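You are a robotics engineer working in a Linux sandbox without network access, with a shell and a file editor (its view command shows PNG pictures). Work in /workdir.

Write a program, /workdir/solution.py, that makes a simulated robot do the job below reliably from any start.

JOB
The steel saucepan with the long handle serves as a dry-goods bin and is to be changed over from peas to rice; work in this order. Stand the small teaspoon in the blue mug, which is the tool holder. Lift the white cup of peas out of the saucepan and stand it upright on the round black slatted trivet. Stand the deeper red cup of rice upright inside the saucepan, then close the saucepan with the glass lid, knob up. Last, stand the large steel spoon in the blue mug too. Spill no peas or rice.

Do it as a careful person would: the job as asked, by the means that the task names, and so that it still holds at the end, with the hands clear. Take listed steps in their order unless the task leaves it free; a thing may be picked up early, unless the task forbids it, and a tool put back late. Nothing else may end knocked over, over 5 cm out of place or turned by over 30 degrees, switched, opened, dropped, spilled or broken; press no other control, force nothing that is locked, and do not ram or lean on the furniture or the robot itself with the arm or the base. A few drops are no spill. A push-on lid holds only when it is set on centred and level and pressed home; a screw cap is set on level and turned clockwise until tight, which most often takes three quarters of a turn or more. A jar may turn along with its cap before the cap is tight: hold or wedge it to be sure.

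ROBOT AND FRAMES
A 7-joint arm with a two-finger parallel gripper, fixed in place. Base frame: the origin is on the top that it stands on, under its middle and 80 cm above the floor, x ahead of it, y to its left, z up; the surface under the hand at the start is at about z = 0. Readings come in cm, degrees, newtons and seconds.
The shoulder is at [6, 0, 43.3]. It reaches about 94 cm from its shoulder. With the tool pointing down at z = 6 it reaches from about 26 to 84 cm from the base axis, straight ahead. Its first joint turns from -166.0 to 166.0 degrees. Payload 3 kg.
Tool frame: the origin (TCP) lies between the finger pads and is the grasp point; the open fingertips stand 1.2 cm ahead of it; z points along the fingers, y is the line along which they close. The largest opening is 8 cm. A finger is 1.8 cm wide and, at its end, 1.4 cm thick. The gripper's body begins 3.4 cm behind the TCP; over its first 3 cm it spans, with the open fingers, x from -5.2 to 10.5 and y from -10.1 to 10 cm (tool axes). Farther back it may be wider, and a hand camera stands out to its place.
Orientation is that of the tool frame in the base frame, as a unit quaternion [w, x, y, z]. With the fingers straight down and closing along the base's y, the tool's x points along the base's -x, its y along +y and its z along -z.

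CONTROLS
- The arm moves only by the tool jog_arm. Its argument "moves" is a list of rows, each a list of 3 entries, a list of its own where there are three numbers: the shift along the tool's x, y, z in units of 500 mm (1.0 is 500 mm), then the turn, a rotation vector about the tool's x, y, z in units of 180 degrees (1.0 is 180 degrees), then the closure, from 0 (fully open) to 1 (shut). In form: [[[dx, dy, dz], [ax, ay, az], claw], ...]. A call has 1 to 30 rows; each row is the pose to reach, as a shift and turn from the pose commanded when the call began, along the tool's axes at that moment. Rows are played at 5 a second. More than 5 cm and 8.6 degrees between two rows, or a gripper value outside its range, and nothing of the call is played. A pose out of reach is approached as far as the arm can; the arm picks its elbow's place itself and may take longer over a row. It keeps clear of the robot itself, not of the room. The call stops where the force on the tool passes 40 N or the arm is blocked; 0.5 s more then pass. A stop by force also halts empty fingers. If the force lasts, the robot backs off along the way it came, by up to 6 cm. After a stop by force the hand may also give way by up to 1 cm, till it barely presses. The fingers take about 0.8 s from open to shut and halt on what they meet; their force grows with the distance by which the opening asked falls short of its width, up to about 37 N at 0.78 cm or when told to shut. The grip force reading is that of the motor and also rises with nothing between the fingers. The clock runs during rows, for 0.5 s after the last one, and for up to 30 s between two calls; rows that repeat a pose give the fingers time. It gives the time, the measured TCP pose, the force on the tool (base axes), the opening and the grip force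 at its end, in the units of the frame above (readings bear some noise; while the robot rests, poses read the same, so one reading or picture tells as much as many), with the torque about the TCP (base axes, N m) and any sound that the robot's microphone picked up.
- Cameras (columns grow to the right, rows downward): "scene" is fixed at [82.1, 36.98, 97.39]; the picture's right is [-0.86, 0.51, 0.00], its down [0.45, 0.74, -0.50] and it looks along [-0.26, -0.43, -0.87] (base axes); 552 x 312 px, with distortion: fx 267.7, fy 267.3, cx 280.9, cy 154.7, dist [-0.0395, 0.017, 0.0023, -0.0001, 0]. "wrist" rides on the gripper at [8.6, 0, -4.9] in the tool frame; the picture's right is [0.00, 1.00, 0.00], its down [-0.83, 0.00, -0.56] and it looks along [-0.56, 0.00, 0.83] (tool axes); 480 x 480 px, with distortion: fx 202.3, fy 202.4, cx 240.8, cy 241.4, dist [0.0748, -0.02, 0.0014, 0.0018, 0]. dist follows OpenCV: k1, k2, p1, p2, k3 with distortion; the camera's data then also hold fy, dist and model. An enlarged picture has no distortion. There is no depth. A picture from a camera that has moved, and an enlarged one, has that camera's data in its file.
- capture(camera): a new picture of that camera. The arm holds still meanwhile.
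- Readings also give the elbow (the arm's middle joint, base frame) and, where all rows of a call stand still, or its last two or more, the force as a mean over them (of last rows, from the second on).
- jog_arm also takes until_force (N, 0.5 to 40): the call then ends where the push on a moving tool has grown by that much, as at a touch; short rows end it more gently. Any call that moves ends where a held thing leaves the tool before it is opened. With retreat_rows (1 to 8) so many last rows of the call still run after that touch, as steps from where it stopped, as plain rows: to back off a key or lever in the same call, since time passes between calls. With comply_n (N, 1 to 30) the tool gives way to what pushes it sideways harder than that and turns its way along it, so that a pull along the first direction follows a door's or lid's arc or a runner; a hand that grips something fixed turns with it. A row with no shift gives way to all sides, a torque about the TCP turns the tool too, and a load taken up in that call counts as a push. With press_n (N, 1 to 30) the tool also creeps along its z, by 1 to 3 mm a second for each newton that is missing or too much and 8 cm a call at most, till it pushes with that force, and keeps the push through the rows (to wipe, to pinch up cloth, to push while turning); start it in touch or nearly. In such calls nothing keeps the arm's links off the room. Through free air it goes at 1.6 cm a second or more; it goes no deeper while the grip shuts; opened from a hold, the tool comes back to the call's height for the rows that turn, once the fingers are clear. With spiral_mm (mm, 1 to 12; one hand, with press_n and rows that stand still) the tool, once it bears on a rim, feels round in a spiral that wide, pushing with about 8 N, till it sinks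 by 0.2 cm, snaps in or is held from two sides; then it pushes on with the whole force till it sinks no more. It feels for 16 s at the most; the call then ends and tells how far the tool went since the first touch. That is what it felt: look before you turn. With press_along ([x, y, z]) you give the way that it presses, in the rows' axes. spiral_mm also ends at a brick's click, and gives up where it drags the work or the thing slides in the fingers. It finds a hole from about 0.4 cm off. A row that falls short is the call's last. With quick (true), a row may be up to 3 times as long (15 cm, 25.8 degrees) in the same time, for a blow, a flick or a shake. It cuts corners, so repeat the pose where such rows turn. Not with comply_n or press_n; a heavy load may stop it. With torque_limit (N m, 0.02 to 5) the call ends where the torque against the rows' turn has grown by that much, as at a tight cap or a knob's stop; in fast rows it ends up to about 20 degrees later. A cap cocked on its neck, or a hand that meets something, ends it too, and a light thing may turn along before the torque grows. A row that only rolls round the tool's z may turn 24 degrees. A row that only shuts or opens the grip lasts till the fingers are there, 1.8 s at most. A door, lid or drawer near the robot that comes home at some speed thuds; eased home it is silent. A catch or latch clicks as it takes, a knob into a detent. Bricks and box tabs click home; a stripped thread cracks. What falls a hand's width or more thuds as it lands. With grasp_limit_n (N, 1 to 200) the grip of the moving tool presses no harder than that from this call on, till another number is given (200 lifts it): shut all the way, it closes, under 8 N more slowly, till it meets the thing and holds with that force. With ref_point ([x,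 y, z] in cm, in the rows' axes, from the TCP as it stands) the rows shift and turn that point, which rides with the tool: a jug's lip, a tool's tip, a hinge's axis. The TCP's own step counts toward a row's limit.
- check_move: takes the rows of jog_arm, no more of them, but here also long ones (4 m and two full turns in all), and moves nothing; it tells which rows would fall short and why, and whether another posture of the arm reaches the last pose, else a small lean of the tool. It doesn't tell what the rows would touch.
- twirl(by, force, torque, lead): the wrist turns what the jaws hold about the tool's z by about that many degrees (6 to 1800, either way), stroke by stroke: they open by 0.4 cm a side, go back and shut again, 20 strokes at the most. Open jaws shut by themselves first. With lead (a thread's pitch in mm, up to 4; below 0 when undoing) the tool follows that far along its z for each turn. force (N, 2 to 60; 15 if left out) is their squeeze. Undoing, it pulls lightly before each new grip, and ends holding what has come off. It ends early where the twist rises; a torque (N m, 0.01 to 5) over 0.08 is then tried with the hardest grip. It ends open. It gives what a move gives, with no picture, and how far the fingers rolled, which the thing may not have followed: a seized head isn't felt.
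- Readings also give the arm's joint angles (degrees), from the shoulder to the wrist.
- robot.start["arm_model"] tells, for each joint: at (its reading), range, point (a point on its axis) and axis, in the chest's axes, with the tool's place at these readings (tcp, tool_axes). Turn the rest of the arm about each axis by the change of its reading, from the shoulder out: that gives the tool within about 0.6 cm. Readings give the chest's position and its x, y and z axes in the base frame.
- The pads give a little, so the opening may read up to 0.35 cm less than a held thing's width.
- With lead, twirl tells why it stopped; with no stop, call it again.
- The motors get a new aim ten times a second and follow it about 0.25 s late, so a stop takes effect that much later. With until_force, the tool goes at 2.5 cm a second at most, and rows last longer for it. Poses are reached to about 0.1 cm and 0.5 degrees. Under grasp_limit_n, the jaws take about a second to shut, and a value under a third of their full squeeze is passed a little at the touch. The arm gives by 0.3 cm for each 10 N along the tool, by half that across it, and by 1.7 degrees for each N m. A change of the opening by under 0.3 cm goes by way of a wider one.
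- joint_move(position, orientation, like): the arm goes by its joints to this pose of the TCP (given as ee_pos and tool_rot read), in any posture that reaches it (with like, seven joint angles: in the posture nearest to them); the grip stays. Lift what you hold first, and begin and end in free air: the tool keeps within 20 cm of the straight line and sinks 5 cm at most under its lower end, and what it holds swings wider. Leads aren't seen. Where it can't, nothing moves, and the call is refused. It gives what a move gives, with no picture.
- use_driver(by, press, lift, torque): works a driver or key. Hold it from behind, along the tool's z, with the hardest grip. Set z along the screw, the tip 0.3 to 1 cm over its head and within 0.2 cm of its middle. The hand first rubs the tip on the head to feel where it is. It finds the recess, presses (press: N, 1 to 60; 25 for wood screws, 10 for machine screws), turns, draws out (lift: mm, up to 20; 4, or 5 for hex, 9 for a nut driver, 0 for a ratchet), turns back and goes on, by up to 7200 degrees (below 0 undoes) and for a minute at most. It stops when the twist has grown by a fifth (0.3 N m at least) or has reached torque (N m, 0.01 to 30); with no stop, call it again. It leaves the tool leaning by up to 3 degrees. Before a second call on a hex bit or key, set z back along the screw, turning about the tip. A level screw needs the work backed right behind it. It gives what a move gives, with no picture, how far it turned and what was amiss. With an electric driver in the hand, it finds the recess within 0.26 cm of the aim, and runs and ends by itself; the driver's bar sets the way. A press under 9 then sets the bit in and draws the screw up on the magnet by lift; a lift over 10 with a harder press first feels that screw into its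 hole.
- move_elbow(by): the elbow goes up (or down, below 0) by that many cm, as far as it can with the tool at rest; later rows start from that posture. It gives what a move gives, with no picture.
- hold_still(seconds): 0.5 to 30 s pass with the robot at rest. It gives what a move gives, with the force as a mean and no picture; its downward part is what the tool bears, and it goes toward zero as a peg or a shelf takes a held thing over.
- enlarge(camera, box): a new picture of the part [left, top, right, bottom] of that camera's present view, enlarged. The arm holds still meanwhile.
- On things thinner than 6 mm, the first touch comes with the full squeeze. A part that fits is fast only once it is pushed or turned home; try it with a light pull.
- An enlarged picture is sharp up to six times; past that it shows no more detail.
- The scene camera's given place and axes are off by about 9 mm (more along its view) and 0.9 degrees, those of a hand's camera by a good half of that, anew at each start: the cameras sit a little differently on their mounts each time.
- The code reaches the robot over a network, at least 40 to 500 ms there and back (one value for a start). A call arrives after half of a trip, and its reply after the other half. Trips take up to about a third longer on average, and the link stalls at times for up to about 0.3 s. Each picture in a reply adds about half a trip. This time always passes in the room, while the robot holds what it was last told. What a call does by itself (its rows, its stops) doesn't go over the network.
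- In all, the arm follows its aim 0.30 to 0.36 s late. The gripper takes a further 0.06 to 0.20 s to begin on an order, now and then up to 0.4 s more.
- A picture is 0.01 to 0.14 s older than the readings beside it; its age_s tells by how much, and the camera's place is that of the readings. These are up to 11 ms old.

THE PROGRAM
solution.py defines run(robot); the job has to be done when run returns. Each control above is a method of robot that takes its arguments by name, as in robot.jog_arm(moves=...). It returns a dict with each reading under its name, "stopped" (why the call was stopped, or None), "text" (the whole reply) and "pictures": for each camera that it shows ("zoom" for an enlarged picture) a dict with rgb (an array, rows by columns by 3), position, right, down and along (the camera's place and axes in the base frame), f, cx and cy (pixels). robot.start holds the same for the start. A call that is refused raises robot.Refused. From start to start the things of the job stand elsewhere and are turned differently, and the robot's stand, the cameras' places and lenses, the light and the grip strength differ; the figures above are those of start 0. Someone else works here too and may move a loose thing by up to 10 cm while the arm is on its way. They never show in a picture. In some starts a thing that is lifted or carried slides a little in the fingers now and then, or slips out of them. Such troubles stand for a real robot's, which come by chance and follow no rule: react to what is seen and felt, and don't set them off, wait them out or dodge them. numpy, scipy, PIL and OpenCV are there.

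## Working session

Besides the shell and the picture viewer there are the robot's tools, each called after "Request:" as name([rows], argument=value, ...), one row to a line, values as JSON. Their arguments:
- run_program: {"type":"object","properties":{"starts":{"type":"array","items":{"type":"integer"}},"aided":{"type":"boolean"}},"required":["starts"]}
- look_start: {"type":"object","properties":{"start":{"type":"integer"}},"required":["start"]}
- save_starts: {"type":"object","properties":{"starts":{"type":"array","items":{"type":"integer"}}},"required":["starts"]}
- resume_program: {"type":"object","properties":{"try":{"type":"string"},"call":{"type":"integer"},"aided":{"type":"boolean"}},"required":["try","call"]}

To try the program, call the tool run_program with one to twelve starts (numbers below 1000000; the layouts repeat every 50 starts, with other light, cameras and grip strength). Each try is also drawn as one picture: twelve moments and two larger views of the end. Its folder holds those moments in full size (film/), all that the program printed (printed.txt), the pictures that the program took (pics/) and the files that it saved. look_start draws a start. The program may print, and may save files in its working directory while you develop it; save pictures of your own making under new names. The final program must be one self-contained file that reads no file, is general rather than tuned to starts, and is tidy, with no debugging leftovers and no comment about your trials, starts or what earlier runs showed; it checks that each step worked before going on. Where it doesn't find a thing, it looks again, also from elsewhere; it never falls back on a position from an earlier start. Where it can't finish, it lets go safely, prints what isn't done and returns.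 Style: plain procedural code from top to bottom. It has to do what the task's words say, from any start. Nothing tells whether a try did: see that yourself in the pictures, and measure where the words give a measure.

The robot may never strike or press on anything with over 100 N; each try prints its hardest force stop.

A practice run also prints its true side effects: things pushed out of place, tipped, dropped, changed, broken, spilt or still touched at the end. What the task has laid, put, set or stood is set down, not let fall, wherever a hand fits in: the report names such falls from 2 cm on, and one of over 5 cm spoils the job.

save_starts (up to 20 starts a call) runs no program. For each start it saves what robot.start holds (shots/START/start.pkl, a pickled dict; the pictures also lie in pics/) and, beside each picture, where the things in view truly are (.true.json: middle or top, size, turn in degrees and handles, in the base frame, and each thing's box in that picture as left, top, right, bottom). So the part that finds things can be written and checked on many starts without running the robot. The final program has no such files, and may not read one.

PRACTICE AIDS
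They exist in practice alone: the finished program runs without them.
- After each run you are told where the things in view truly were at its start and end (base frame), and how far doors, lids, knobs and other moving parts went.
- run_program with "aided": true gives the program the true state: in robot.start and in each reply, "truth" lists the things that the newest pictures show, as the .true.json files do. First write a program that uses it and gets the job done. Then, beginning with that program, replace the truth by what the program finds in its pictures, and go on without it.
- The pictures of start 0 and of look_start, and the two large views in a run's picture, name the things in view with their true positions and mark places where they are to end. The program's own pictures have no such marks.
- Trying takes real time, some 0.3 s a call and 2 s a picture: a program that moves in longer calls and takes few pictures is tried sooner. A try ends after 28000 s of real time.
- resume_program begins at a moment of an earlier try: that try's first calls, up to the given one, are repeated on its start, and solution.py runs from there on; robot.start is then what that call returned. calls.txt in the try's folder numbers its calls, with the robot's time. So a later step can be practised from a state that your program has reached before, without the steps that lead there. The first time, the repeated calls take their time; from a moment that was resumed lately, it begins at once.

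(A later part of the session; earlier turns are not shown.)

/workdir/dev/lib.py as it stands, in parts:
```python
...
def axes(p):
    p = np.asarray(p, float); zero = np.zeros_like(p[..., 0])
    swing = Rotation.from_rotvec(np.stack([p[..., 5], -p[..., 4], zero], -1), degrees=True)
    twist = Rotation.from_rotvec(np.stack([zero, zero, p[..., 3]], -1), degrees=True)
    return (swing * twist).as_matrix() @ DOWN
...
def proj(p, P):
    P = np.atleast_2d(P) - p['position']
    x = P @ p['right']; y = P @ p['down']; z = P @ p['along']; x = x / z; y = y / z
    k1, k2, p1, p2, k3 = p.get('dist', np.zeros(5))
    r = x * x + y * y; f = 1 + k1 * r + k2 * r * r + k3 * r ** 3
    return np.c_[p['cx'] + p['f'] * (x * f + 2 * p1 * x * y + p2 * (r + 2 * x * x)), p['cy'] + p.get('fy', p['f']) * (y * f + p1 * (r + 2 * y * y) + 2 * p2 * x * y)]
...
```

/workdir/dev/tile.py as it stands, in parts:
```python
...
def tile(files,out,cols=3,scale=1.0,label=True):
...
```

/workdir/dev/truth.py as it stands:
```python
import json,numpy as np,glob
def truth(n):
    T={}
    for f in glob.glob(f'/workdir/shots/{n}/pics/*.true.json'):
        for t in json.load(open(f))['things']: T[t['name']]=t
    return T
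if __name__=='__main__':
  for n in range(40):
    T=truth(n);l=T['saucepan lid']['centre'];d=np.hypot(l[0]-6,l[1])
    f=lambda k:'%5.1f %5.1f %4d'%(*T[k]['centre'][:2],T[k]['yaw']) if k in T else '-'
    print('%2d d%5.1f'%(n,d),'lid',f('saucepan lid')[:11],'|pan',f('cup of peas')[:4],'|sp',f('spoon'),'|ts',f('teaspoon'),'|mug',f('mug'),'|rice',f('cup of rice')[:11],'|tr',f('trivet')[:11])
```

```bash
cd /workdir; python3 dev/truth.py; cat shots/0/pics/000_scene.true.json | head -120; cat shots/0/pics/000_scene.json
```

```text
 0 d 85.2 lid  91.0   5.1 |pan  67. |sp  65.5   7.0  106 |ts  70.4  -6.0   -3 |mug  83.8 -22.1 -116 |rice  49.4 -23.4 |tr  28.8   2.9
 1 d 84.8 lid  90.8   0.3 |pan  57. |sp  59.3   4.5  143 |ts  76.0   4.2  -95 |mug  75.0 -22.8  -90 |rice  40.6 -30.6 |tr  28.5   0.3
 2 d113.1 lid 119.1  -0.5 |pan  77. |sp  80.0  -6.5    2 |ts  85.3   1.9    6 |mug  92.5 -19.9  -86 |rice  60.0 -20.8 |tr  45.6   5.2
 3 d 90.3 lid  96.3   1.9 |pan  62. |sp  61.3   2.1  -75 |ts  74.0   3.0  180 |mug  80.0 -22.8  -90 |rice  44.2 -11.2 |tr  25.9   2.2
 4 d100.3 lid 106.3   2.9 |pan  67. |sp  57.8   5.1   73 |ts  70.7   9.7  -37 |mug  85.0 -22.8  -90 |rice  51.0 -13.0 |tr  33.6   0.1
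 5 d109.3 lid 115.3   2.8 |pan  67. |sp  69.7  -0.1  180 |ts  84.1   4.9   88 |mug  85.0 -22.8  -90 |rice  49.4 -26.3 |tr  33.8  -7.7
 6 d 92.1 lid  98.1   0.8 |pan  57. |sp  66.1  -5.4   -5 |ts  60.9   8.6   43 |mug  75.7 -19.5  -87 |rice  41.6 -18.1 |tr  26.7   0.7
 7 d 96.5 lid 102.5   0.3 |pan  62. |sp  64.7  -0.1  180 |ts  70.3   9.3 -149 |mug  77.5 -21.0 -103 |rice  45.2 -20.5 |tr  27.1   7.4
 8 d 87.5 lid  93.5   0.9 |pan  57. |sp  51.5  -1.4  -21 |ts  73.3  -1.5   92 |mug  73.2 -19.3  -73 |rice  41.3 -26.4 |tr  29.6   1.5
 9 d 83.3 lid  89.3   1.6 |pan  57. |sp  55.2   2.9   78 |ts  69.3   5.9   62 |mug  75.0 -22.8  -90 |rice  39.3 -18.4 |tr  40.0   3.0
10 d 93.2 lid  99.1   5.1 |pan  52. |sp  60.1  -4.8   11 |ts  81.6  -0.4 -116 |mug  68.0 -22.0   93 |rice  34.4 -20.6 |tr  26.8   1.4
11 d 81.6 lid  87.5   4.6 |pan  47. |sp  49.7   0.0 -180 |ts  65.8  -1.1  -92 |mug  65.0 -22.8  -90 |rice  31.0 -13.0 |tr  30.0   3.0
12 d105.5 lid  74.2  80.5 |pan  60. |sp  57.5  50.4   43 |ts  53.7  58.0 -135 |mug  76.2  44.0  -45 |rice  50.1  19.8 |tr  15.7  22.9
13 d 90.6 lid  96.5   4.0 |pan  57. |sp  56.9   3.4  -50 |ts  79.3   5.7   79 |mug  75.0 -22.8  -90 |rice  41.7 -33.6 |tr  26.2   2.5
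14 d108.1 lid 114.0   3.3 |pan  77. |sp  69.3   4.2 -125 |ts  82.1   0.0  -79 |mug  92.3 -25.1  -92 |rice  59.5 -21.8 |tr  40.1   2.4
15 d 79.5 lid  85.4   3.1 |pan  47. |sp  56.6   9.0   -7 |ts  54.9   0.2   -4 |mug  64.0 -19.5   83 |rice  29.4 -23.8 |tr  26.8   6.0
16 d 88.4 lid  94.4   1.0 |pan  62. |sp  70.6  -3.6  -12 |ts  65.9   4.9  -11 |mug  80.0 -22.8  -90 |rice  46.5 -16.4 |tr  41.6   3.0
17 d 79.2 lid  85.2   1.5 |pan  47. |sp  49.7  -0.1  180 |ts  56.6  11.9    9 |mug  63.4 -18.3  -93 |rice  30.5 -24.8 |tr  25.7   5.3
18 d 98.9 lid 104.8   4.8 |pan  67. |sp  70.4  -2.6  -21 |ts  78.6   8.7 -167 |mug  85.0 -22.8  -90 |rice  51.0 -13.0 |tr  29.4   4.8
19 d102.9 lid 108.8   4.0 |pan  67. |sp  65.2   4.8  105 |ts  79.7  -3.5  -10 |mug  85.2 -21.4   94 |rice  51.2 -19.7 |tr  31.4   2.0
20 d 84.4 lid  90.4  -0.7 |pan  57. |sp  55.0   4.9   42 |ts  73.5  -0.8   86 |mug  75.0 -22.8  -90 |rice  41.2 -26.8 |tr  31.6   5.9
21 d 87.9 lid  93.8   3.6 |pan  57. |sp  64.3   9.8  176 |ts  69.0   3.0  180 |mug  72.3 -16.6   98 |rice  40.4 -16.1 |tr  34.9   3.7
22 d101.6 lid 107.6   1.8 |pan  62. |sp  82.4  -4.4  163 |ts  65.3   9.7 -142 |mug  80.0 -22.8  -90 |rice  46.0 -26.0 |tr  24.9   5.4
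23 d 87.5 lid  93.5   1.6 |pan  57. |sp  53.0   4.1   48 |ts  77.5   3.3   91 |mug  73.6 -20.0   80 |rice  41.0 -13.0 |tr  29.4   5.7
24 d 83.3 lid  89.2   3.8 |pan  47. |sp  50.8  -2.5   24 |ts  55.7   7.4  176 |mug  63.6 -22.0   97 |rice  30.1 -31.4 |tr  24.1   5.0
25 d104.3 lid  76.4  76.9 |pan  53. |sp  39.0  42.4  140 |ts  64.8  53.9   61 |mug  67.3  36.1 -134 |rice  38.2  19.8 |tr  21.7  29.2
26 d 85.7 lid  91.7  -1.3 |pan  57. |sp  72.2   2.4   74 |ts  50.7   8.1   10 |mug  71.3 -22.6   91 |rice  39.3 -23.2 |tr  25.9   3.4
27 d110.6 lid 116.6   3.2 |pan  77. |sp  79.7  -0.1  180 |ts  86.8   5.8  171 |mug  93.5 -19.2    3 |rice  62.1 -14.4 |tr  38.7   2.1
28 d110.2 lid 116.2   1.8 |pan  77. |sp  79.7  -0.1  180 |ts  89.0   3.0  180 |mug  91.5 -10.7   85 |rice  61.1 -30.8 |tr  42.8  -7.1
29 d 89.6 lid  95.6   1.2 |pan  57. |sp  56.3   5.1  -98 |ts  75.2   4.6   91 |mug  74.8 -16.1   87 |rice  41.0 -13.0 |tr  32.4   5.1
30 d 86.7 lid  92.7   0.6 |pan  47. |sp  53.3  -4.4  -15 |ts  75.0   4.3  -30 |mug  62.9 -22.8 -180 |rice  29.7 -18.1 |tr  25.4   4.5
31 d107.6 lid 113.5   4.3 |pan  67. |sp  68.1  -3.6    7 |ts  79.0   3.0  180 |mug  85.0 -22.8  -90 |rice  49.4 -16.9 |tr  33.0   1.5
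32 d104.0 lid 109.9   5.2 |pan  57. |sp  53.6   4.6  -89 |ts  82.1   3.3    1 |mug  74.2 -16.2 -109 |rice  40.5 -16.2 |tr  36.0   4.1
33 d107.4 lid 113.4   2.0 |pan  62. |sp  68.1  -5.3    2 |ts  63.2   3.4    7 |mug  79.0 -19.8  -71 |rice  46.0 -13.0 |tr  30.6   3.9
34 d 90.9 lid  96.9   1.9 |pan  62. |sp  60.8   5.8   95 |ts  74.1   5.2   85 |mug  80.0 -22.8  -90 |rice  45.8 -11.5 |tr  26.8   4.9
35 d 91.9 lid  97.9   0.4 |pan  57. |sp  59.7  -0.1  180 |ts  57.3   7.7  157 |mug  74.2 -19.4  -82 |rice  41.2 -20.3 |tr  27.0   4.2
36 d 96.5 lid 102.5   2.8 |pan  67. |sp  55.9   2.3 -119 |ts  75.7   9.8 -158 |mug  85.0 -22.8  -90 |rice  49.9 -24.4 |tr  26.8   1.6
37 d110.8 lid 116.8   0.0 |pan  77. |sp  79.7  -0.1  180 |ts  81.8  10.2  -18 |mug  93.4 -11.4   68 |rice  61.0 -13.0 |tr  50.4   4.9
38 d 87.9 lid  93.8   5.0 |pan  57. |sp  54.5   7.7   25 |ts  73.0   7.2   98 |mug  73.6 -21.5   -3 |rice  39.3 -29.9 |tr  26.4  -5.1
39 d 85.6 lid  91.5   3.0 |pan  62. |sp  52.8   2.9  -72 |ts  70.1  11.6    2 |mug  79.3 -24.1  -84 |rice  44.7 -21.7 |tr  26.5  -0.6
{"time_s": 0.0, "things": [{"name": "teaspoon", "centre": [70.4, -6.0, 0.7], "size": [14.0, 2.9, 1.4], "yaw": -3.0, "tilt": 0, "foot_top_z": [0.0, 1.4], "handles": [[68.5, -5.9, 0.7]], "box": [232, 177, 265, 193]}, {"name": "mug", "centre": [83.8, -22.1, 4.8], "size": [11.6, 7.8, 9.5], "yaw": -116.0, "tilt": 0, "foot_top_z": [0.0, 9.5], "handles": [[81.5, -26.9, 5.6]], "box": [185, 149, 211, 181]}, {"name": "cup of peas", "centre": [67.0, -19.0, 4.3], "size": [9.6, 9.4, 7.5], "yaw": 180.0, "tilt": 0, "foot_top_z": [0.5, 8.0], "box": [227, 137, 252, 162]}, {"name": "trivet", "centre": [28.8, 2.9, 0.9], "size": [18.0, 18.0, 1.8], "yaw": -37.0, "tilt": 0, "foot_top_z": [0.0, 1.8], "box": [326, 136, 369, 173]}, {"name": "cup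 of rice", "centre": [49.4, -23.4, 4.3], "size": [9.0, 8.8, 8.5], "yaw": -65.0, "tilt": 0, "foot_top_z": [0.0, 8.5], "box": [262, 112, 283, 137]}, {"name": "saucepan", "centre": [67.0, -27.3, 4.9], "size": [34.4, 17.8, 9.7], "yaw": -90.0, "tilt": 0, "foot_top_z": [0.0, 9.7], "handles": [[67.0, -38.3, 8.5]], "box": [211, 101, 263, 175]}, {"name": "saucepan lid", "centre": [91.0, 5.1, 2.9], "size": [18.0, 18.0, 5.8], "yaw": 97.0, "tilt": 0, "foot_top_z": [0.0, 5.8], "handles": [[91.0, 5.1, 5.2]], "box": [187, 211, 238, 263]}, {"name": "spoon", "centre": [65.5, 7.0, 0.9], "size": [18.9, 3.9, 1.8], "yaw": 106.0, "tilt": 0, "foot_top_z": [0.0, 1.8], "handles": [[66.3, 4.5, 0.8]], "box": [258, 190, 297, 223]}, {"name": "quail egg", "centre": [29.7, -42.7, 18.5], "size": [3.4, 2.7, 2.7], "yaw": -31.0, "tilt": 107, "foot_top_z": [16.7, 20.4], "box": [285, 55, 293, 61]}, {"name": "quail egg", "centre": [26.8, -45.9, 20.0], "size": [3.4, 2.7, 2.7], "yaw": 25.0, "tilt": 171, "foot_top_z": [18.3, 21.6], "box": [288, 45, 294, 53]}, {"name": "quail egg", "centre": [27.2, -40.8, 18.1], "size": [3.4, 2.7, 2.7], "yaw": -32.0, "tilt": 163, "foot_top_z": [16.2, 20.0], "box": [293, 56, 300, 62]}, {"name": "quail egg", "centre": [29.0, -46.0, 18.0], "size": [3.4, 2.7, 2.7], "yaw": -51.0, "tilt": 87, "foot_top_z": [16.4, 19.5], "box": [283, 51, 290, 57]}, {"name": "quail egg", "centre": [27.1, -43.7, 17.5], "size": [3.4, 2.7, 2.7], "yaw": -151.0, "tilt": 64, "foot_top_z": [15.3, 19.6]}, {"name": "aluminium pot", "centre": [25.0, -41.5, 18.4], "size": [25.0, 25.0, 11.2], "yaw": -180.0, "tilt": 0, "foot_top_z": [12.8, 24.0], "box": [271, 29, 330, 79]}, {"name": "quail egg", "centre": [24.6, -44.5, 19.0], "size": [3.4, 2.7, 2.7], "yaw": -111.0, "tilt": 54, "foot_top_z": [16.6, 21.4], "box": [293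, 48, 300, 54]}, {"name": "quail egg", "centre": [24.4, -41.9, 17.7], "size": [3.4, 2.7, 2.7], "yaw": 29.0, "tilt": 144, "foot_top_z": [15.5, 19.8], "box": [297, 53, 303, 60]}]}{"position": [82.1, 36.98, 97.39], "right": [-0.8579, 0.5139, 0.0], "down": [0.4452, 0.7431, -0.4996], "along": [-0.2567, -0.4286, -0.8663], "f": 267.7, "cx": 280.9, "cy": 154.7, "fy": 267.3, "dist": [-0.0395, 0.017, 0.0023, -0.0001, 0], "model": "radial", "age_s": 0.091}
```

```bash
cd /workdir; cat dev/tile.py; cat solution.py | tail -30; python3 - <<'E'
import pickle,cv2,numpy as np
for n in (0,14):
    S=pickle.load(open(f'runs/027_start{n}/survey.pkl','rb'))
    print(type(S),len(S), S[0].keys())
    ims=[s['rgb'][:,:,::-1] for s in S]
    cv2.imwrite(f'dev/m{0 if n==0 else 1}.png',np.vstack([np.hstack(ims[:3]),np.hstack(ims[3:])]))
E
```

```text
import sys,cv2,numpy as np,os
def tile(files,out,cols=3,scale=1.0,label=True):
    ims=[]
    for f in files:
        im=cv2.imread(f) if isinstance(f,str) else f
        if scale!=1: im=cv2.resize(im,None,fx=scale,fy=scale,interpolation=cv2.INTER_AREA if scale<1 else cv2.INTER_CUBIC)
        if label and isinstance(f,str): cv2.putText(im,os.path.basename(f)[:-4],(3,14),0,0.45,(0,255,255),1)
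        ims.append(im)
    H=max(i.shape[0] for i in ims);W=max(i.shape[1] for i in ims)
    rows=(len(ims)+cols-1)//cols
    o=np.zeros((rows*H,cols*W,3),np.uint8)
    for k,im in enumerate(ims): o[k//cols*H:k//cols*H+im.shape[0],k%cols*W:k%cols*W+im.shape[1]]=im
    cv2.imwrite(out,o)
if __name__=='__main__':
    tile(sys.argv[4:],sys.argv[1],int(sys.argv[2]),float(sys.argv[3]))
    p = s.robot.capture(camera=cam)['pictures'][cam] 
    u, v = proj(p, P)[0]; h = w if cam == "wrist" else w * .57; H, W = p["rgb"].shape[:2]; u = np.clip(u, w, W - w); v = np.clip(v, h, H - h)
    s.last = s.robot.enlarge(camera=cam, box=[int(u - w), int(v - h), int(u + w), int(v + h)])
def as_pose(place, R, yaw_near):
    side = np.hypot(*R[:2, 2]); lean = R[:2, 2] / max(side, 1e-9) * np.degrees(np.arctan2(side, -R[2, 2]))
    twist = (axes(pose([0, 0, 0], 0, lean)) @ DOWN).T @ R @ DOWN
    return pose(place, yaw_near + wrap(bearing(twist[:, 0]) - yaw_near), lean)
_r, _t = np.meshgrid(np.linspace(0, 1, 9), np.radians(np.arange(0, 360, 5)))
BOWL = np.stack([14.55 + 3.15 * _r * np.cos(_t), 1.95 * _r * np.sin(_t), 4.18 - np.sqrt(4.3 ** 2 - (3.15 * _r) ** 2)], -1).reshape(-1, 3)
def scoop(edge, toward, yaw, slope, lean=45):
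    u = unit(toward)
    S = (Rotation.from_rotvec([-u[1] * slope, u[0] * slope, 0], degrees=True) * Rotation.from_euler('z', yaw, degrees=True)).as_matrix()
    B = BOWL @ S.T; front = B[np.argmax(B[:, :2] @ u)]
    pivot = np.array([*(edge - front[:2]), -B[:, 2].min()])
    g = np.radians(90 - lean) - np.arcsin(-S[2, 0])
    z = S[:, 0] * np.cos(g) - S[:, 2] * np.sin(g); y = -S[:, 1]
    return as_pose(pivot - 1.08 * z, np.c_[np.cross(y, z), y, z], 180)
def run(robot):
    import pickle
    s=begin(robot)
    c=robot.start['pictures']['scene']
    b0=bearing(np.array(c['position'])-c['position'][2]/c['along'][2]*np.array(c['along']))
    move(s,pose([*s.aim[:2],43],s.aim[3]))
    out=[];ok=[]
    for r,b,z,yaw,lean in ((58,18,42,-90,12),(48,15,43,0,14),(50,-10,43,0,14),(62,-8,42,90,15),(52,0,42,180,25),(74,8,38,180,42)):
        b+=b0
        ok.append(move(s,pose([*(r*unit(b)),z],b+yaw,lean*unit(b+yaw+180)),hold=1))
        r=robot.capture(camera='wrist');p=dict(r['pictures']['wrist']);p['truth']=r.get('truth');p['ee']=s.last['ee_pos'];p['rot']=s.last['tool_rot'];out.append(p)
    if not all(ok):print(ok)
    pickle.dump(out,open('survey.pkl','wb'))
<class 'list'> 6 dict_keys(['position', 'right', 'down', 'along', 'f', 'cx', 'cy', 'fy', 'dist', 'model', 'age_s', 'rgb', 'truth', 'ee', 'rot'])
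<class 'list'> 6 dict_keys(['position', 'right', 'down', 'along', 'f', 'cx', 'cy', 'fy', 'dist', 'model', 'age_s', 'rgb', 'truth', 'ee', 'rot'])
```

View /workdir/dev/m0.png

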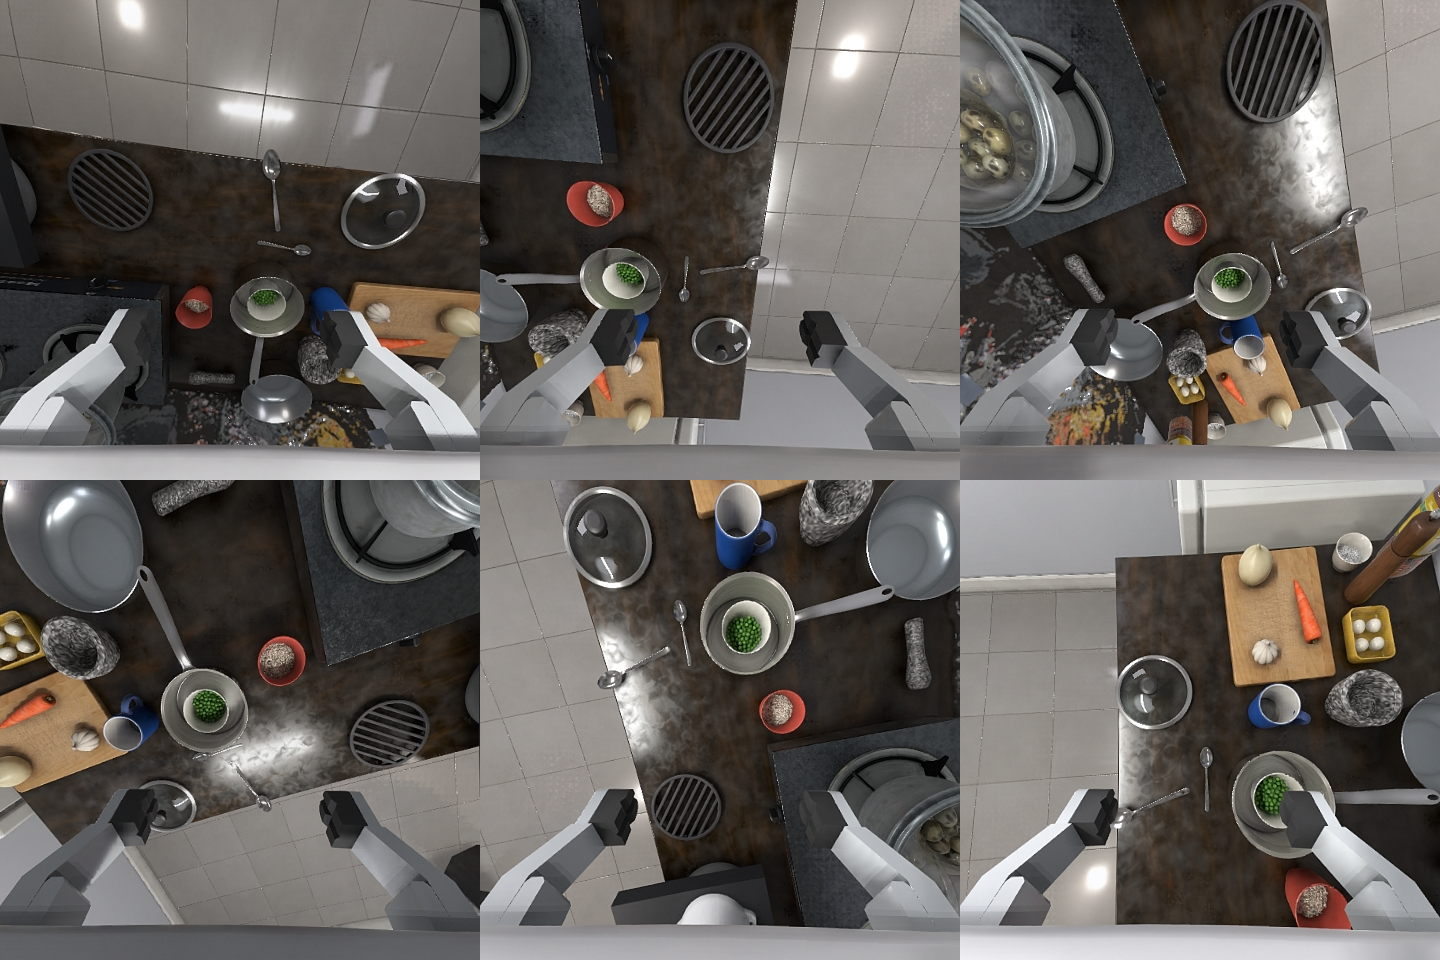

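View /workdir/start0/pics/000_scene.png

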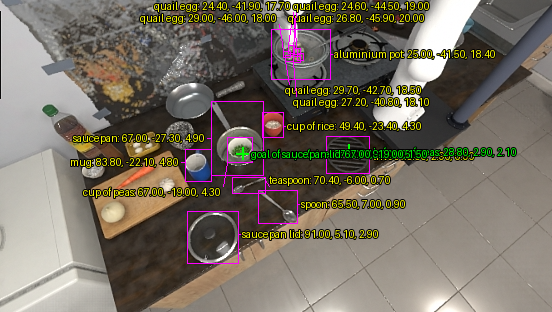

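```bash
cd /workdir
cat > dev/data.py <<'E'
import pickle,numpy as np,sys,cv2
sys.path.insert(0,'/workdir/dev')
from truth import truth
STARTS=(0,2,5,6,12,14,17,22,25,28,33,37)
def survey(n):
    return pickle.load(open(f'/workdir/runs/027_start{n}/survey.pkl','rb'))
def places(n):
    T={}
    for p in survey(n):
        for t in p['truth']: T[t['name']]=t
    u=lambda d:np.array([np.cos(np.radians(d)),np.sin(np.radians(d))])
    c=lambda k:np.array(T[k]['centre'][:2])
    return {'peas':c('cup of peas'),'rice':c('cup of rice'),'mug':c('mug')-1.9*u(T['mug']['yaw']),'pan':c('saucepan')-8.3*u(T['saucepan']['yaw']),
      'lid':c('saucepan lid'),'trivet':c('trivet'),'spoon':np.r_[c('spoon'),T['spoon']['yaw']],'teaspoon':np.r_[c('teaspoon'),T['teaspoon']['yaw']],'mugyaw':T['mug']['yaw'],'panyaw':T['saucepan']['yaw']}
E
python3 - <<'E'
import sys;sys.path.insert(0,'dev')
from data import *;from lib import *;from tile import tile
R={'peas':(4.7,8.0),'rice':(4.45,8.5),'mug':(3.9,9.5),'pan':(8.9,9.25),'lid':(9,1.0),'trivet':(9,1.8)}
n=14;S=survey(n);P=places(n);ims=[]
for k,(r,z) in R.items():
    for p in S:
        t=np.radians(np.arange(0,360,15));ring=np.c_[P[k][0]+r*np.cos(t),P[k][1]+r*np.sin(t),0*t+z]
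        uv=proj(p,ring);c=uv.mean(0);w=max(np.ptp(uv,axis=0))*.7;s=110/w
        M=np.array([[s,0,110-s*c[0]],[0,s,110-s*c[1]]])
        im=cv2.warpAffine(p['rgb'][:,:,::-1],M,(220,220),flags=cv2.INTER_CUBIC)
        for q in uv@M[:,:2].T+M[:,2]: cv2.circle(im,(int(q[0]),int(q[1])),1,(0,255,255),-1)
        ims.append(im)
tile(ims,'dev/a.png',6)
E
```

```text
(no output)
```

View /workdir/dev/a.png

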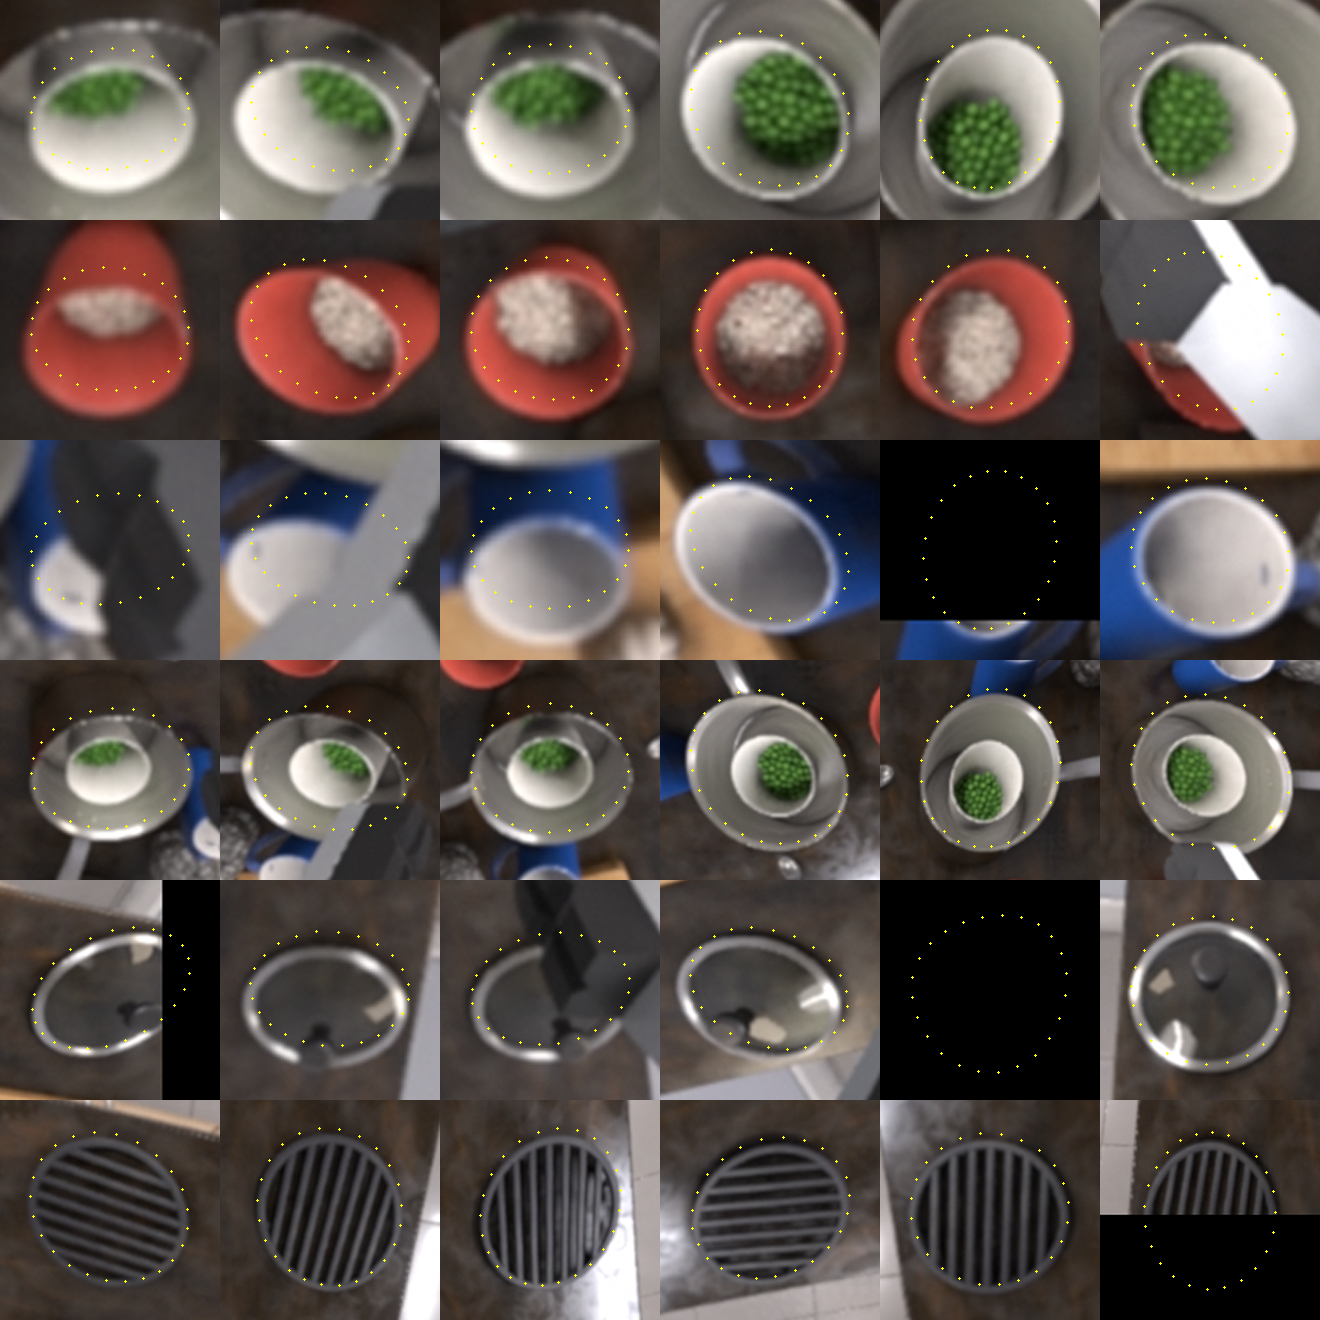

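```bash
cd /workdir; cat > dev/cal.py <<'E'
import sys;sys.path.insert(0,'/workdir/dev')
from data import *;from lib import *
from scipy.optimize import least_squares
from itertools import combinations
def view(p):
    return SimpleNamespace(rgb=p['rgb'],place=np.array(p['position'],float),axes=np.c_[p['right'],p['down'],p['along']],
        K=np.array([[p['f'],0,p['cx']],[0,p.get('fy',p['f']),p['cy']],[0,0,1.]]),dist=np.array(p.get('dist',np.zeros(5)),float))
def calibrate(V,verbose=False):
    sift=cv2.SIFT_create(contrastThreshold=0.015);F=[]
    for v in V:
        g=(255*np.sqrt(v.rgb.mean(2)/255)).astype(np.uint8);m=np.zeros_like(g);m[:440]=1
        k,d=sift.detectAndCompute(g,m)
        uv=np.array([q.pt for q in k])-0.25+OFF
        xy=cv2.undistortPoints(uv[:,None],v.K,v.dist)[:,0];r=np.c_[xy,np.ones(len(xy))]
        F.append((r/np.linalg.norm(r,axis=1)[:,None],np.sqrt(d/d.sum(1)[:,None])))
    M=[]
    for i,j in combinations(range(len(V)),2):
        for a,b in cv2.BFMatcher().knnMatch(F[i][1],F[j][1],k=2):
            if a.distance<.8*b.distance: M.append((i,j,*F[i][0][a.queryIdx],*F[j][0][a.trainIdx]))
    M=np.array(M);I=M[:,0].astype(int);J=M[:,1].astype(int)
    A=np.array([v.axes for v in V]);C=np.array([v.place for v in V])
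    def miss(x):
        R=A@Rotation.from_rotvec(x[3:],degrees=True).as_matrix();c=C+A@x[:3]
        a=np.einsum('nij,nj->ni',R[I],M[:,2:5]);b=np.einsum('nij,nj->ni',R[J],M[:,5:8]);t=c[J]-c[I]
        na=np.cross(t,a);nb=np.cross(t,b)
        return 202*np.sum(na*b,1)/np.sqrt(np.sum(na**2+nb**2,1))
    x=np.zeros(6)
    for sc in (3,1,.4):
        x=least_squares(lambda x:np.r_[miss(x),x*.3],x,loss='cauchy',f_scale=sc).x
    e=miss(x)
    if verbose: print(len(M),(abs(e)<.7).sum(),np.round(np.median(abs(e[abs(e)<1])),2),np.round(x,2))
    return x
OFF=0.0
if __name__=='__main__':
  import time
  for n in STARTS:
    t=time.time();V=[view(p) for p in survey(n)];print(n,end=' ')
    calibrate(V,True);print('   ',end='');calibrate([V[0],V[2],V[4]],True);print('   ',end='');calibrate([V[1],V[3],V[5]],True)
  print(time.time()-t)
E
python3 dev/cal.py
```

```text
0 1006 526 0.17 [ 0.16  0.14 -0.15  0.25 -0.08 -0.47]
   223 129 0.18 [ 0.15  0.05 -0.04  0.19 -0.06 -0.43]
   134 67 0.16 [ 0.42  0.12 -0.2   0.3  -0.22  0.04]
2 1396 618 0.18 [ 0.54 -0.28 -0.05  0.12 -0.    0.3 ]
   275 128 0.16 [ 0.61 -0.28  0.01  0.17 -0.07  0.11]
   250 97 0.17 [ 0.26 -0.46  0.29 -0.24  0.2   0.05]
5 1327 580 0.18 [-0.33 -0.08 -0.25  0.41 -0.27  0.04]
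   252 112 0.25 [-0.07  0.12 -0.08  0.56 -0.53  0.08]
   203 81 0.22 [ 1.67  1.1   0.39  1.56 -1.33  4.9 ]
6 1316 570 0.16 [ 0.33  0.33 -0.35  0.16  0.12  0.06]
   250 114 0.13 [0.4  0.2  0.17 0.17 0.07 0.22]
   216 78 0.15 [-0.31  0.06 -0.48 -0.03  0.35 -2.06]
12 1091 493 0.18 [ 0.06  0.34 -0.11 -0.13  0.18 -0.16]
   190 63 0.27 [-1.18  1.71  0.2   1.28  1.66 -0.12]
   159 77 0.21 [-0.97  0.06 -1.3  -0.03  0.5  -4.1 ]
14 1201 489 0.19 [-0.34 -0.23  0.59  0.64  0.52  0.03]
   251 106 0.2 [-0.29 -0.16 -0.15  0.53  0.45  0.1 ]
   183 50 0.22 [ 4.62  0.15  0.85 -1.08 -0.87 17.05]
17 1192 477 0.18 [-0.1   0.13 -0.09  0.2  -0.39  0.14]
   261 116 0.16 [-0.    0.02  0.04  0.11 -0.47  0.07]
   160 51 0.14 [-0.12  0.22 -0.69  0.42 -0.4  -0.24]
22 1049 539 0.17 [ 0.2   0.1   0.73 -0.02 -0.23 -0.83]
   193 103 0.19 [ 0.24  0.33  0.14  0.02 -0.26 -0.72]
   172 83 0.17 [-0.21  0.19  1.    0.02 -0.06 -2.  ]
25 1333 563 0.18 [-0.03  0.22  0.32  0.63  0.88  0.43]
   288 137 0.16 [0.03 0.28 0.08 0.61 0.82 0.45]
   222 78 0.26 [-0.01  0.01  1.28  0.3   0.93  0.91]
28 1217 600 0.18 [ 0.12 -0.07 -1.02 -0.5   0.17 -0.24]
   243 130 0.2 [ 0.12 -0.39 -0.01 -0.56  0.18 -0.06]
   177 82 0.14 [-0.06  0.21 -1.04 -0.35  0.23 -0.76]
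33 999 398 0.17 [-0.15  0.02 -0.32  0.27  0.05  0.25]
   206 86 0.11 [-0.23 -0.12 -0.05  0.21  0.17 -0.2 ]
   139 39 0.24 [ 0.3  -0.43 -0.51 -0.05 -0.39  0.18]
37 1100 407 0.21 [-0.38  0.3   0.64 -0.76 -0.29  0.21]
   210 78 0.21 [-0.42  0.27  0.01 -0.91 -0.29  0.25]
   182 58 0.16 [-0.09  0.46  0.67 -0.76 -0.36  1.38]
3.7907750606536865
```

```bash
cd /workdir; cat > dev/see.py <<'E'
import sys;sys.path.insert(0,'/workdir/dev')
from data import *;from lib import *
from cal import view,calibrate
from scipy.optimize import least_squares
def mounted(v,x):
    w=SimpleNamespace(**vars(v));w.place=v.place+v.axes@x[:3];w.axes=v.axes@Rotation.from_rotvec(x[3:],degrees=True).as_matrix();return w
def pixels(v,P):
    q=(P-v.place)@v.axes;z=np.maximum(q[...,2],1e-3);x=np.clip(q[...,0]/z,-1.4,1.4);y=np.clip(q[...,1]/z,-1.4,1.4)
    k1,k2,p1,p2,k3=v.dist;r=x*x+y*y;f=1+r*(k1+r*(k2+r*k3))
    return np.stack([v.K[0,2]+v.K[0,0]*(x*f+2*p1*x*y+p2*(r+2*x*x)),v.K[1,2]+v.K[1,1]*(y*f+p1*(r+2*y*y)+2*p2*x*y)],-1)
def edges(v,blur=.7,soft=6.):
    g=cv2.GaussianBlur(v.rgb.astype(np.float32),(0,0),blur)
    g=16*np.sqrt(g+4)
    gx=cv2.Sobel(g,-1,1,0)/8;gy=cv2.Sobel(g,-1,0,1)/8
    a=(gx*gx).mean(2);b=(gy*gy).mean(2);c=(gx*gy).mean(2)
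    m=np.sqrt(a+b)+1e-6;w=1/(m*(m+soft))
    return np.dstack([(a-b)*w,2*c*w])
def score(v,E,P,T):
    uv=pixels(v,P);t=pixels(v,P+.05*T)-uv;t/=np.linalg.norm(t,axis=-1,keepdims=True)+1e-9
    uv=uv.astype(np.float32).reshape(-1,uv.shape[-2],2)
    e=cv2.remap(E,uv[...,0],uv[...,1],cv2.INTER_LINEAR).reshape(t.shape)
    return (e[...,0]*(t[...,1]**2-t[...,0]**2)-e[...,1]*2*t[...,0]*t[...,1]).mean(-1)
def circle(r,z,n=72):
    t=np.arange(n)*2*np.pi/n
    return np.c_[r*np.cos(t),r*np.sin(t),0*t+z],np.c_[-np.sin(t),np.cos(t),0*t]
RINGS={'peas':[(4.7,8.0)],'rice':[(4.45,8.5)],'mug':[(3.9,9.5)],'pan':[(8.9,9.25)],'lid':[(9,1.0)],'trivet':[(9,1.8)]}
def fit(V,Es,rings,c,spans=((2,.2),(.3,.04))):
    P,T=map(np.vstack,zip(*[circle(*r) for r in rings]))
    for span,res in spans:
        g=np.arange(-span,span+1e-6,res);G=np.stack(np.meshgrid(g,g,[0]),-1).reshape(-1,1,3)+[*c,0]
        s=sum(score(v,E,G+P,T) for v,E in zip(V,Es))/len(V);c=G[s.argmax(),0,:2]
    return c,s.max()
if __name__=='__main__':
  import pickle
  X={n:calibrate([view(p) for p in survey(n)]) for n in STARTS};pickle.dump(X,open('/tmp/X.pkl','wb'))
  for n in STARTS:
    V=[mounted(view(p),X[n]) for p in survey(n)];Es=[edges(v) for v in V];L=places(n)
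    print('%2d'%n,end=' ')
    for k in RINGS:
        c,s=fit(V,Es,RINGS[k],L[k]);print(k,'%5.2f %5.2f (%.2f)'%(*(c-L[k]),s),end=' ')
    print()
E
python3 dev/see.py
```

```text
 0 peas  0.18 -0.14 (0.66) rice  0.06  0.10 (0.64) mug -0.10 -0.10 (0.52) pan -0.02  0.06 (0.73) lid  0.06 -0.06 (0.65) trivet  0.18 -0.06 (0.52) 
 2 peas  0.10 -0.18 (0.70) rice  0.02  0.06 (0.61) mug -0.06 -0.10 (0.53) pan -0.10  0.14 (0.74) lid -0.02 -0.02 (0.58) trivet  0.06  0.06 (0.59) 
 5 peas  0.18 -0.18 (0.65) rice  0.06  0.14 (0.47) mug  0.02 -0.06 (0.68) pan  0.02  0.18 (0.68) lid  0.10  0.02 (0.52) trivet  0.18  0.06 (0.53) 
 6 peas  0.06 -0.18 (0.59) rice  0.10  0.18 (0.51) mug  0.02  0.02 (0.68) pan  0.06  0.14 (0.67) lid  0.10  0.10 (0.64) trivet  0.22  0.10 (0.49) 
12 peas  0.22 -0.02 (0.66) rice  0.06 -0.06 (0.56) mug  0.06 -0.02 (0.72) pan -0.10  0.06 (0.73) lid  0.02  0.06 (0.63) trivet  0.06  0.10 (0.44) 
14 peas  0.18 -0.22 (0.65) rice -0.06 -0.18 (0.57) mug -0.06 -0.06 (0.49) pan -0.10  0.18 (0.67) lid -0.02 -0.06 (0.49) trivet  0.14  0.02 (0.51) 
17 peas -0.14 -0.26 (0.60) rice  0.02  0.18 (0.48) mug -0.10 -0.06 (0.74) pan  0.02  0.06 (0.67) lid -0.06 -0.06 (0.71) trivet  0.10 -0.02 (0.48) 
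22 peas  0.02 -0.14 (0.60) rice  0.02  0.14 (0.59) mug -0.14 -0.02 (0.70) pan -0.06  0.10 (0.77) lid -0.10  0.02 (0.59) trivet  0.10  0.06 (0.51) 
25 peas  0.18 -0.02 (0.58) rice -0.10  0.26 (0.54) mug -0.30  0.10 (0.70) pan -0.10  0.22 (0.66) lid -0.30 -0.06 (0.55) trivet  0.10  0.18 (0.48) 
28 peas  0.14 -0.02 (0.69) rice  0.02  0.30 (0.59) mug -0.02  0.26 (0.57) pan -0.06  0.26 (0.77) lid -0.06 -0.02 (0.61) trivet  0.14  0.18 (0.56) 
33 peas  0.06 -0.26 (0.67) rice -0.14 -0.18 (0.64) mug -0.14 -0.10 (0.68) pan -0.10 -0.02 (0.77) lid -0.26 -0.14 (0.40) trivet -0.02 -0.02 (0.48) 
37 peas  0.06 -0.10 (0.66) rice  0.06  0.02 (0.66) mug -0.14  0.14 (0.39) pan -0.14  0.14 (0.66) lid -0.26 -0.18 (0.57) trivet  0.14 -0.14 (0.50) 
```

```bash
cd /workdir; cat > /tmp/rz.py <<'E'
import sys;sys.path.insert(0,'/workdir/dev')
from see import *;from tile import tile
X=pickle.load(open('/tmp/X.pkl','rb'))
rs=np.arange(0.5,10,.05);zs=np.arange(-1,11,.1);out={k:0 for k in RINGS}
for n in STARTS:
    V=[mounted(view(p),X[n]) for p in survey(n)];Es=[edges(v,.5) for v in V];L=places(n)
    for k in RINGS:
        c,s=fit(V,Es,RINGS[k],L[k]);P,T=circle(1,0,36)
        G=P*rs[None,:,None,None]+np.array([0,0,1])*zs[:,None,None,None]+[*c,0]
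        out[k]=out[k]+sum(score(v,E,G,T) for v,E in zip(V,Es))/72
ims=[]
from scipy.ndimage import maximum_filter
for k,m in out.items():
    pk=np.argwhere((m==maximum_filter(m,5))&(m>.2));print(k,[(round(rs[j],2),round(zs[i],1),round(m[i,j],2)) for i,j in pk])
    im=cv2.applyColorMap(np.clip(m[::-1]*340,0,255).astype(np.uint8),cv2.COLORMAP_INFERNO);ims.append(cv2.resize(im,None,fx=2,fy=4))
tile(ims,'dev/a.png',3)
E
python3 /tmp/rz.py | sed 's/np.float64//g; s/np.float32//g'
```

```text
peas [((8.2), (-0.5), (0.28)), ((8.5), (1.0), (0.34)), ((6.55), (2.0), (0.21)), ((4.2), (3.2), (0.46)), ((7.55), (3.4), (0.28)), ((7.65), (4.8), (0.27)), ((3.75), (5.1), (0.44)), ((8.0), (6.4), (0.25)), ((4.9), (7.6), (0.64)), ((4.7), (8.0), (0.66)), ((8.55), (8.1), (0.48)), ((9.0), (8.9), (0.69))]
rice [((3.9), (3.2), (0.48)), ((4.55), (8.5), (0.61))]
mug [((3.75), (0.4), (0.25)), ((3.95), (9.5), (0.64))]
pan [((8.1), (-0.2), (0.28)), ((7.95), (0.4), (0.28)), ((8.45), (1.2), (0.34)), ((6.5), (2.3), (0.21)), ((4.1), (3.5), (0.48)), ((7.4), (3.9), (0.28)), ((7.5), (5.0), (0.28)), ((3.7), (5.3), (0.45)), ((4.9), (7.9), (0.7)), ((8.6), (8.3), (0.49)), ((8.95), (9.2), (0.73))]
lid [((8.65), (0.3), (0.5)), ((7.85), (1.0), (0.55)), ((9.05), (1.0), (0.59)), ((8.3), (1.7), (0.46)), ((1.0), (3.0), (0.28)), ((1.9), (5.4), (0.25)), ((1.15), (5.7), (0.21))]
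trivet [((8.95), (1.6), (0.55)), ((8.2), (1.7), (0.43))]
```

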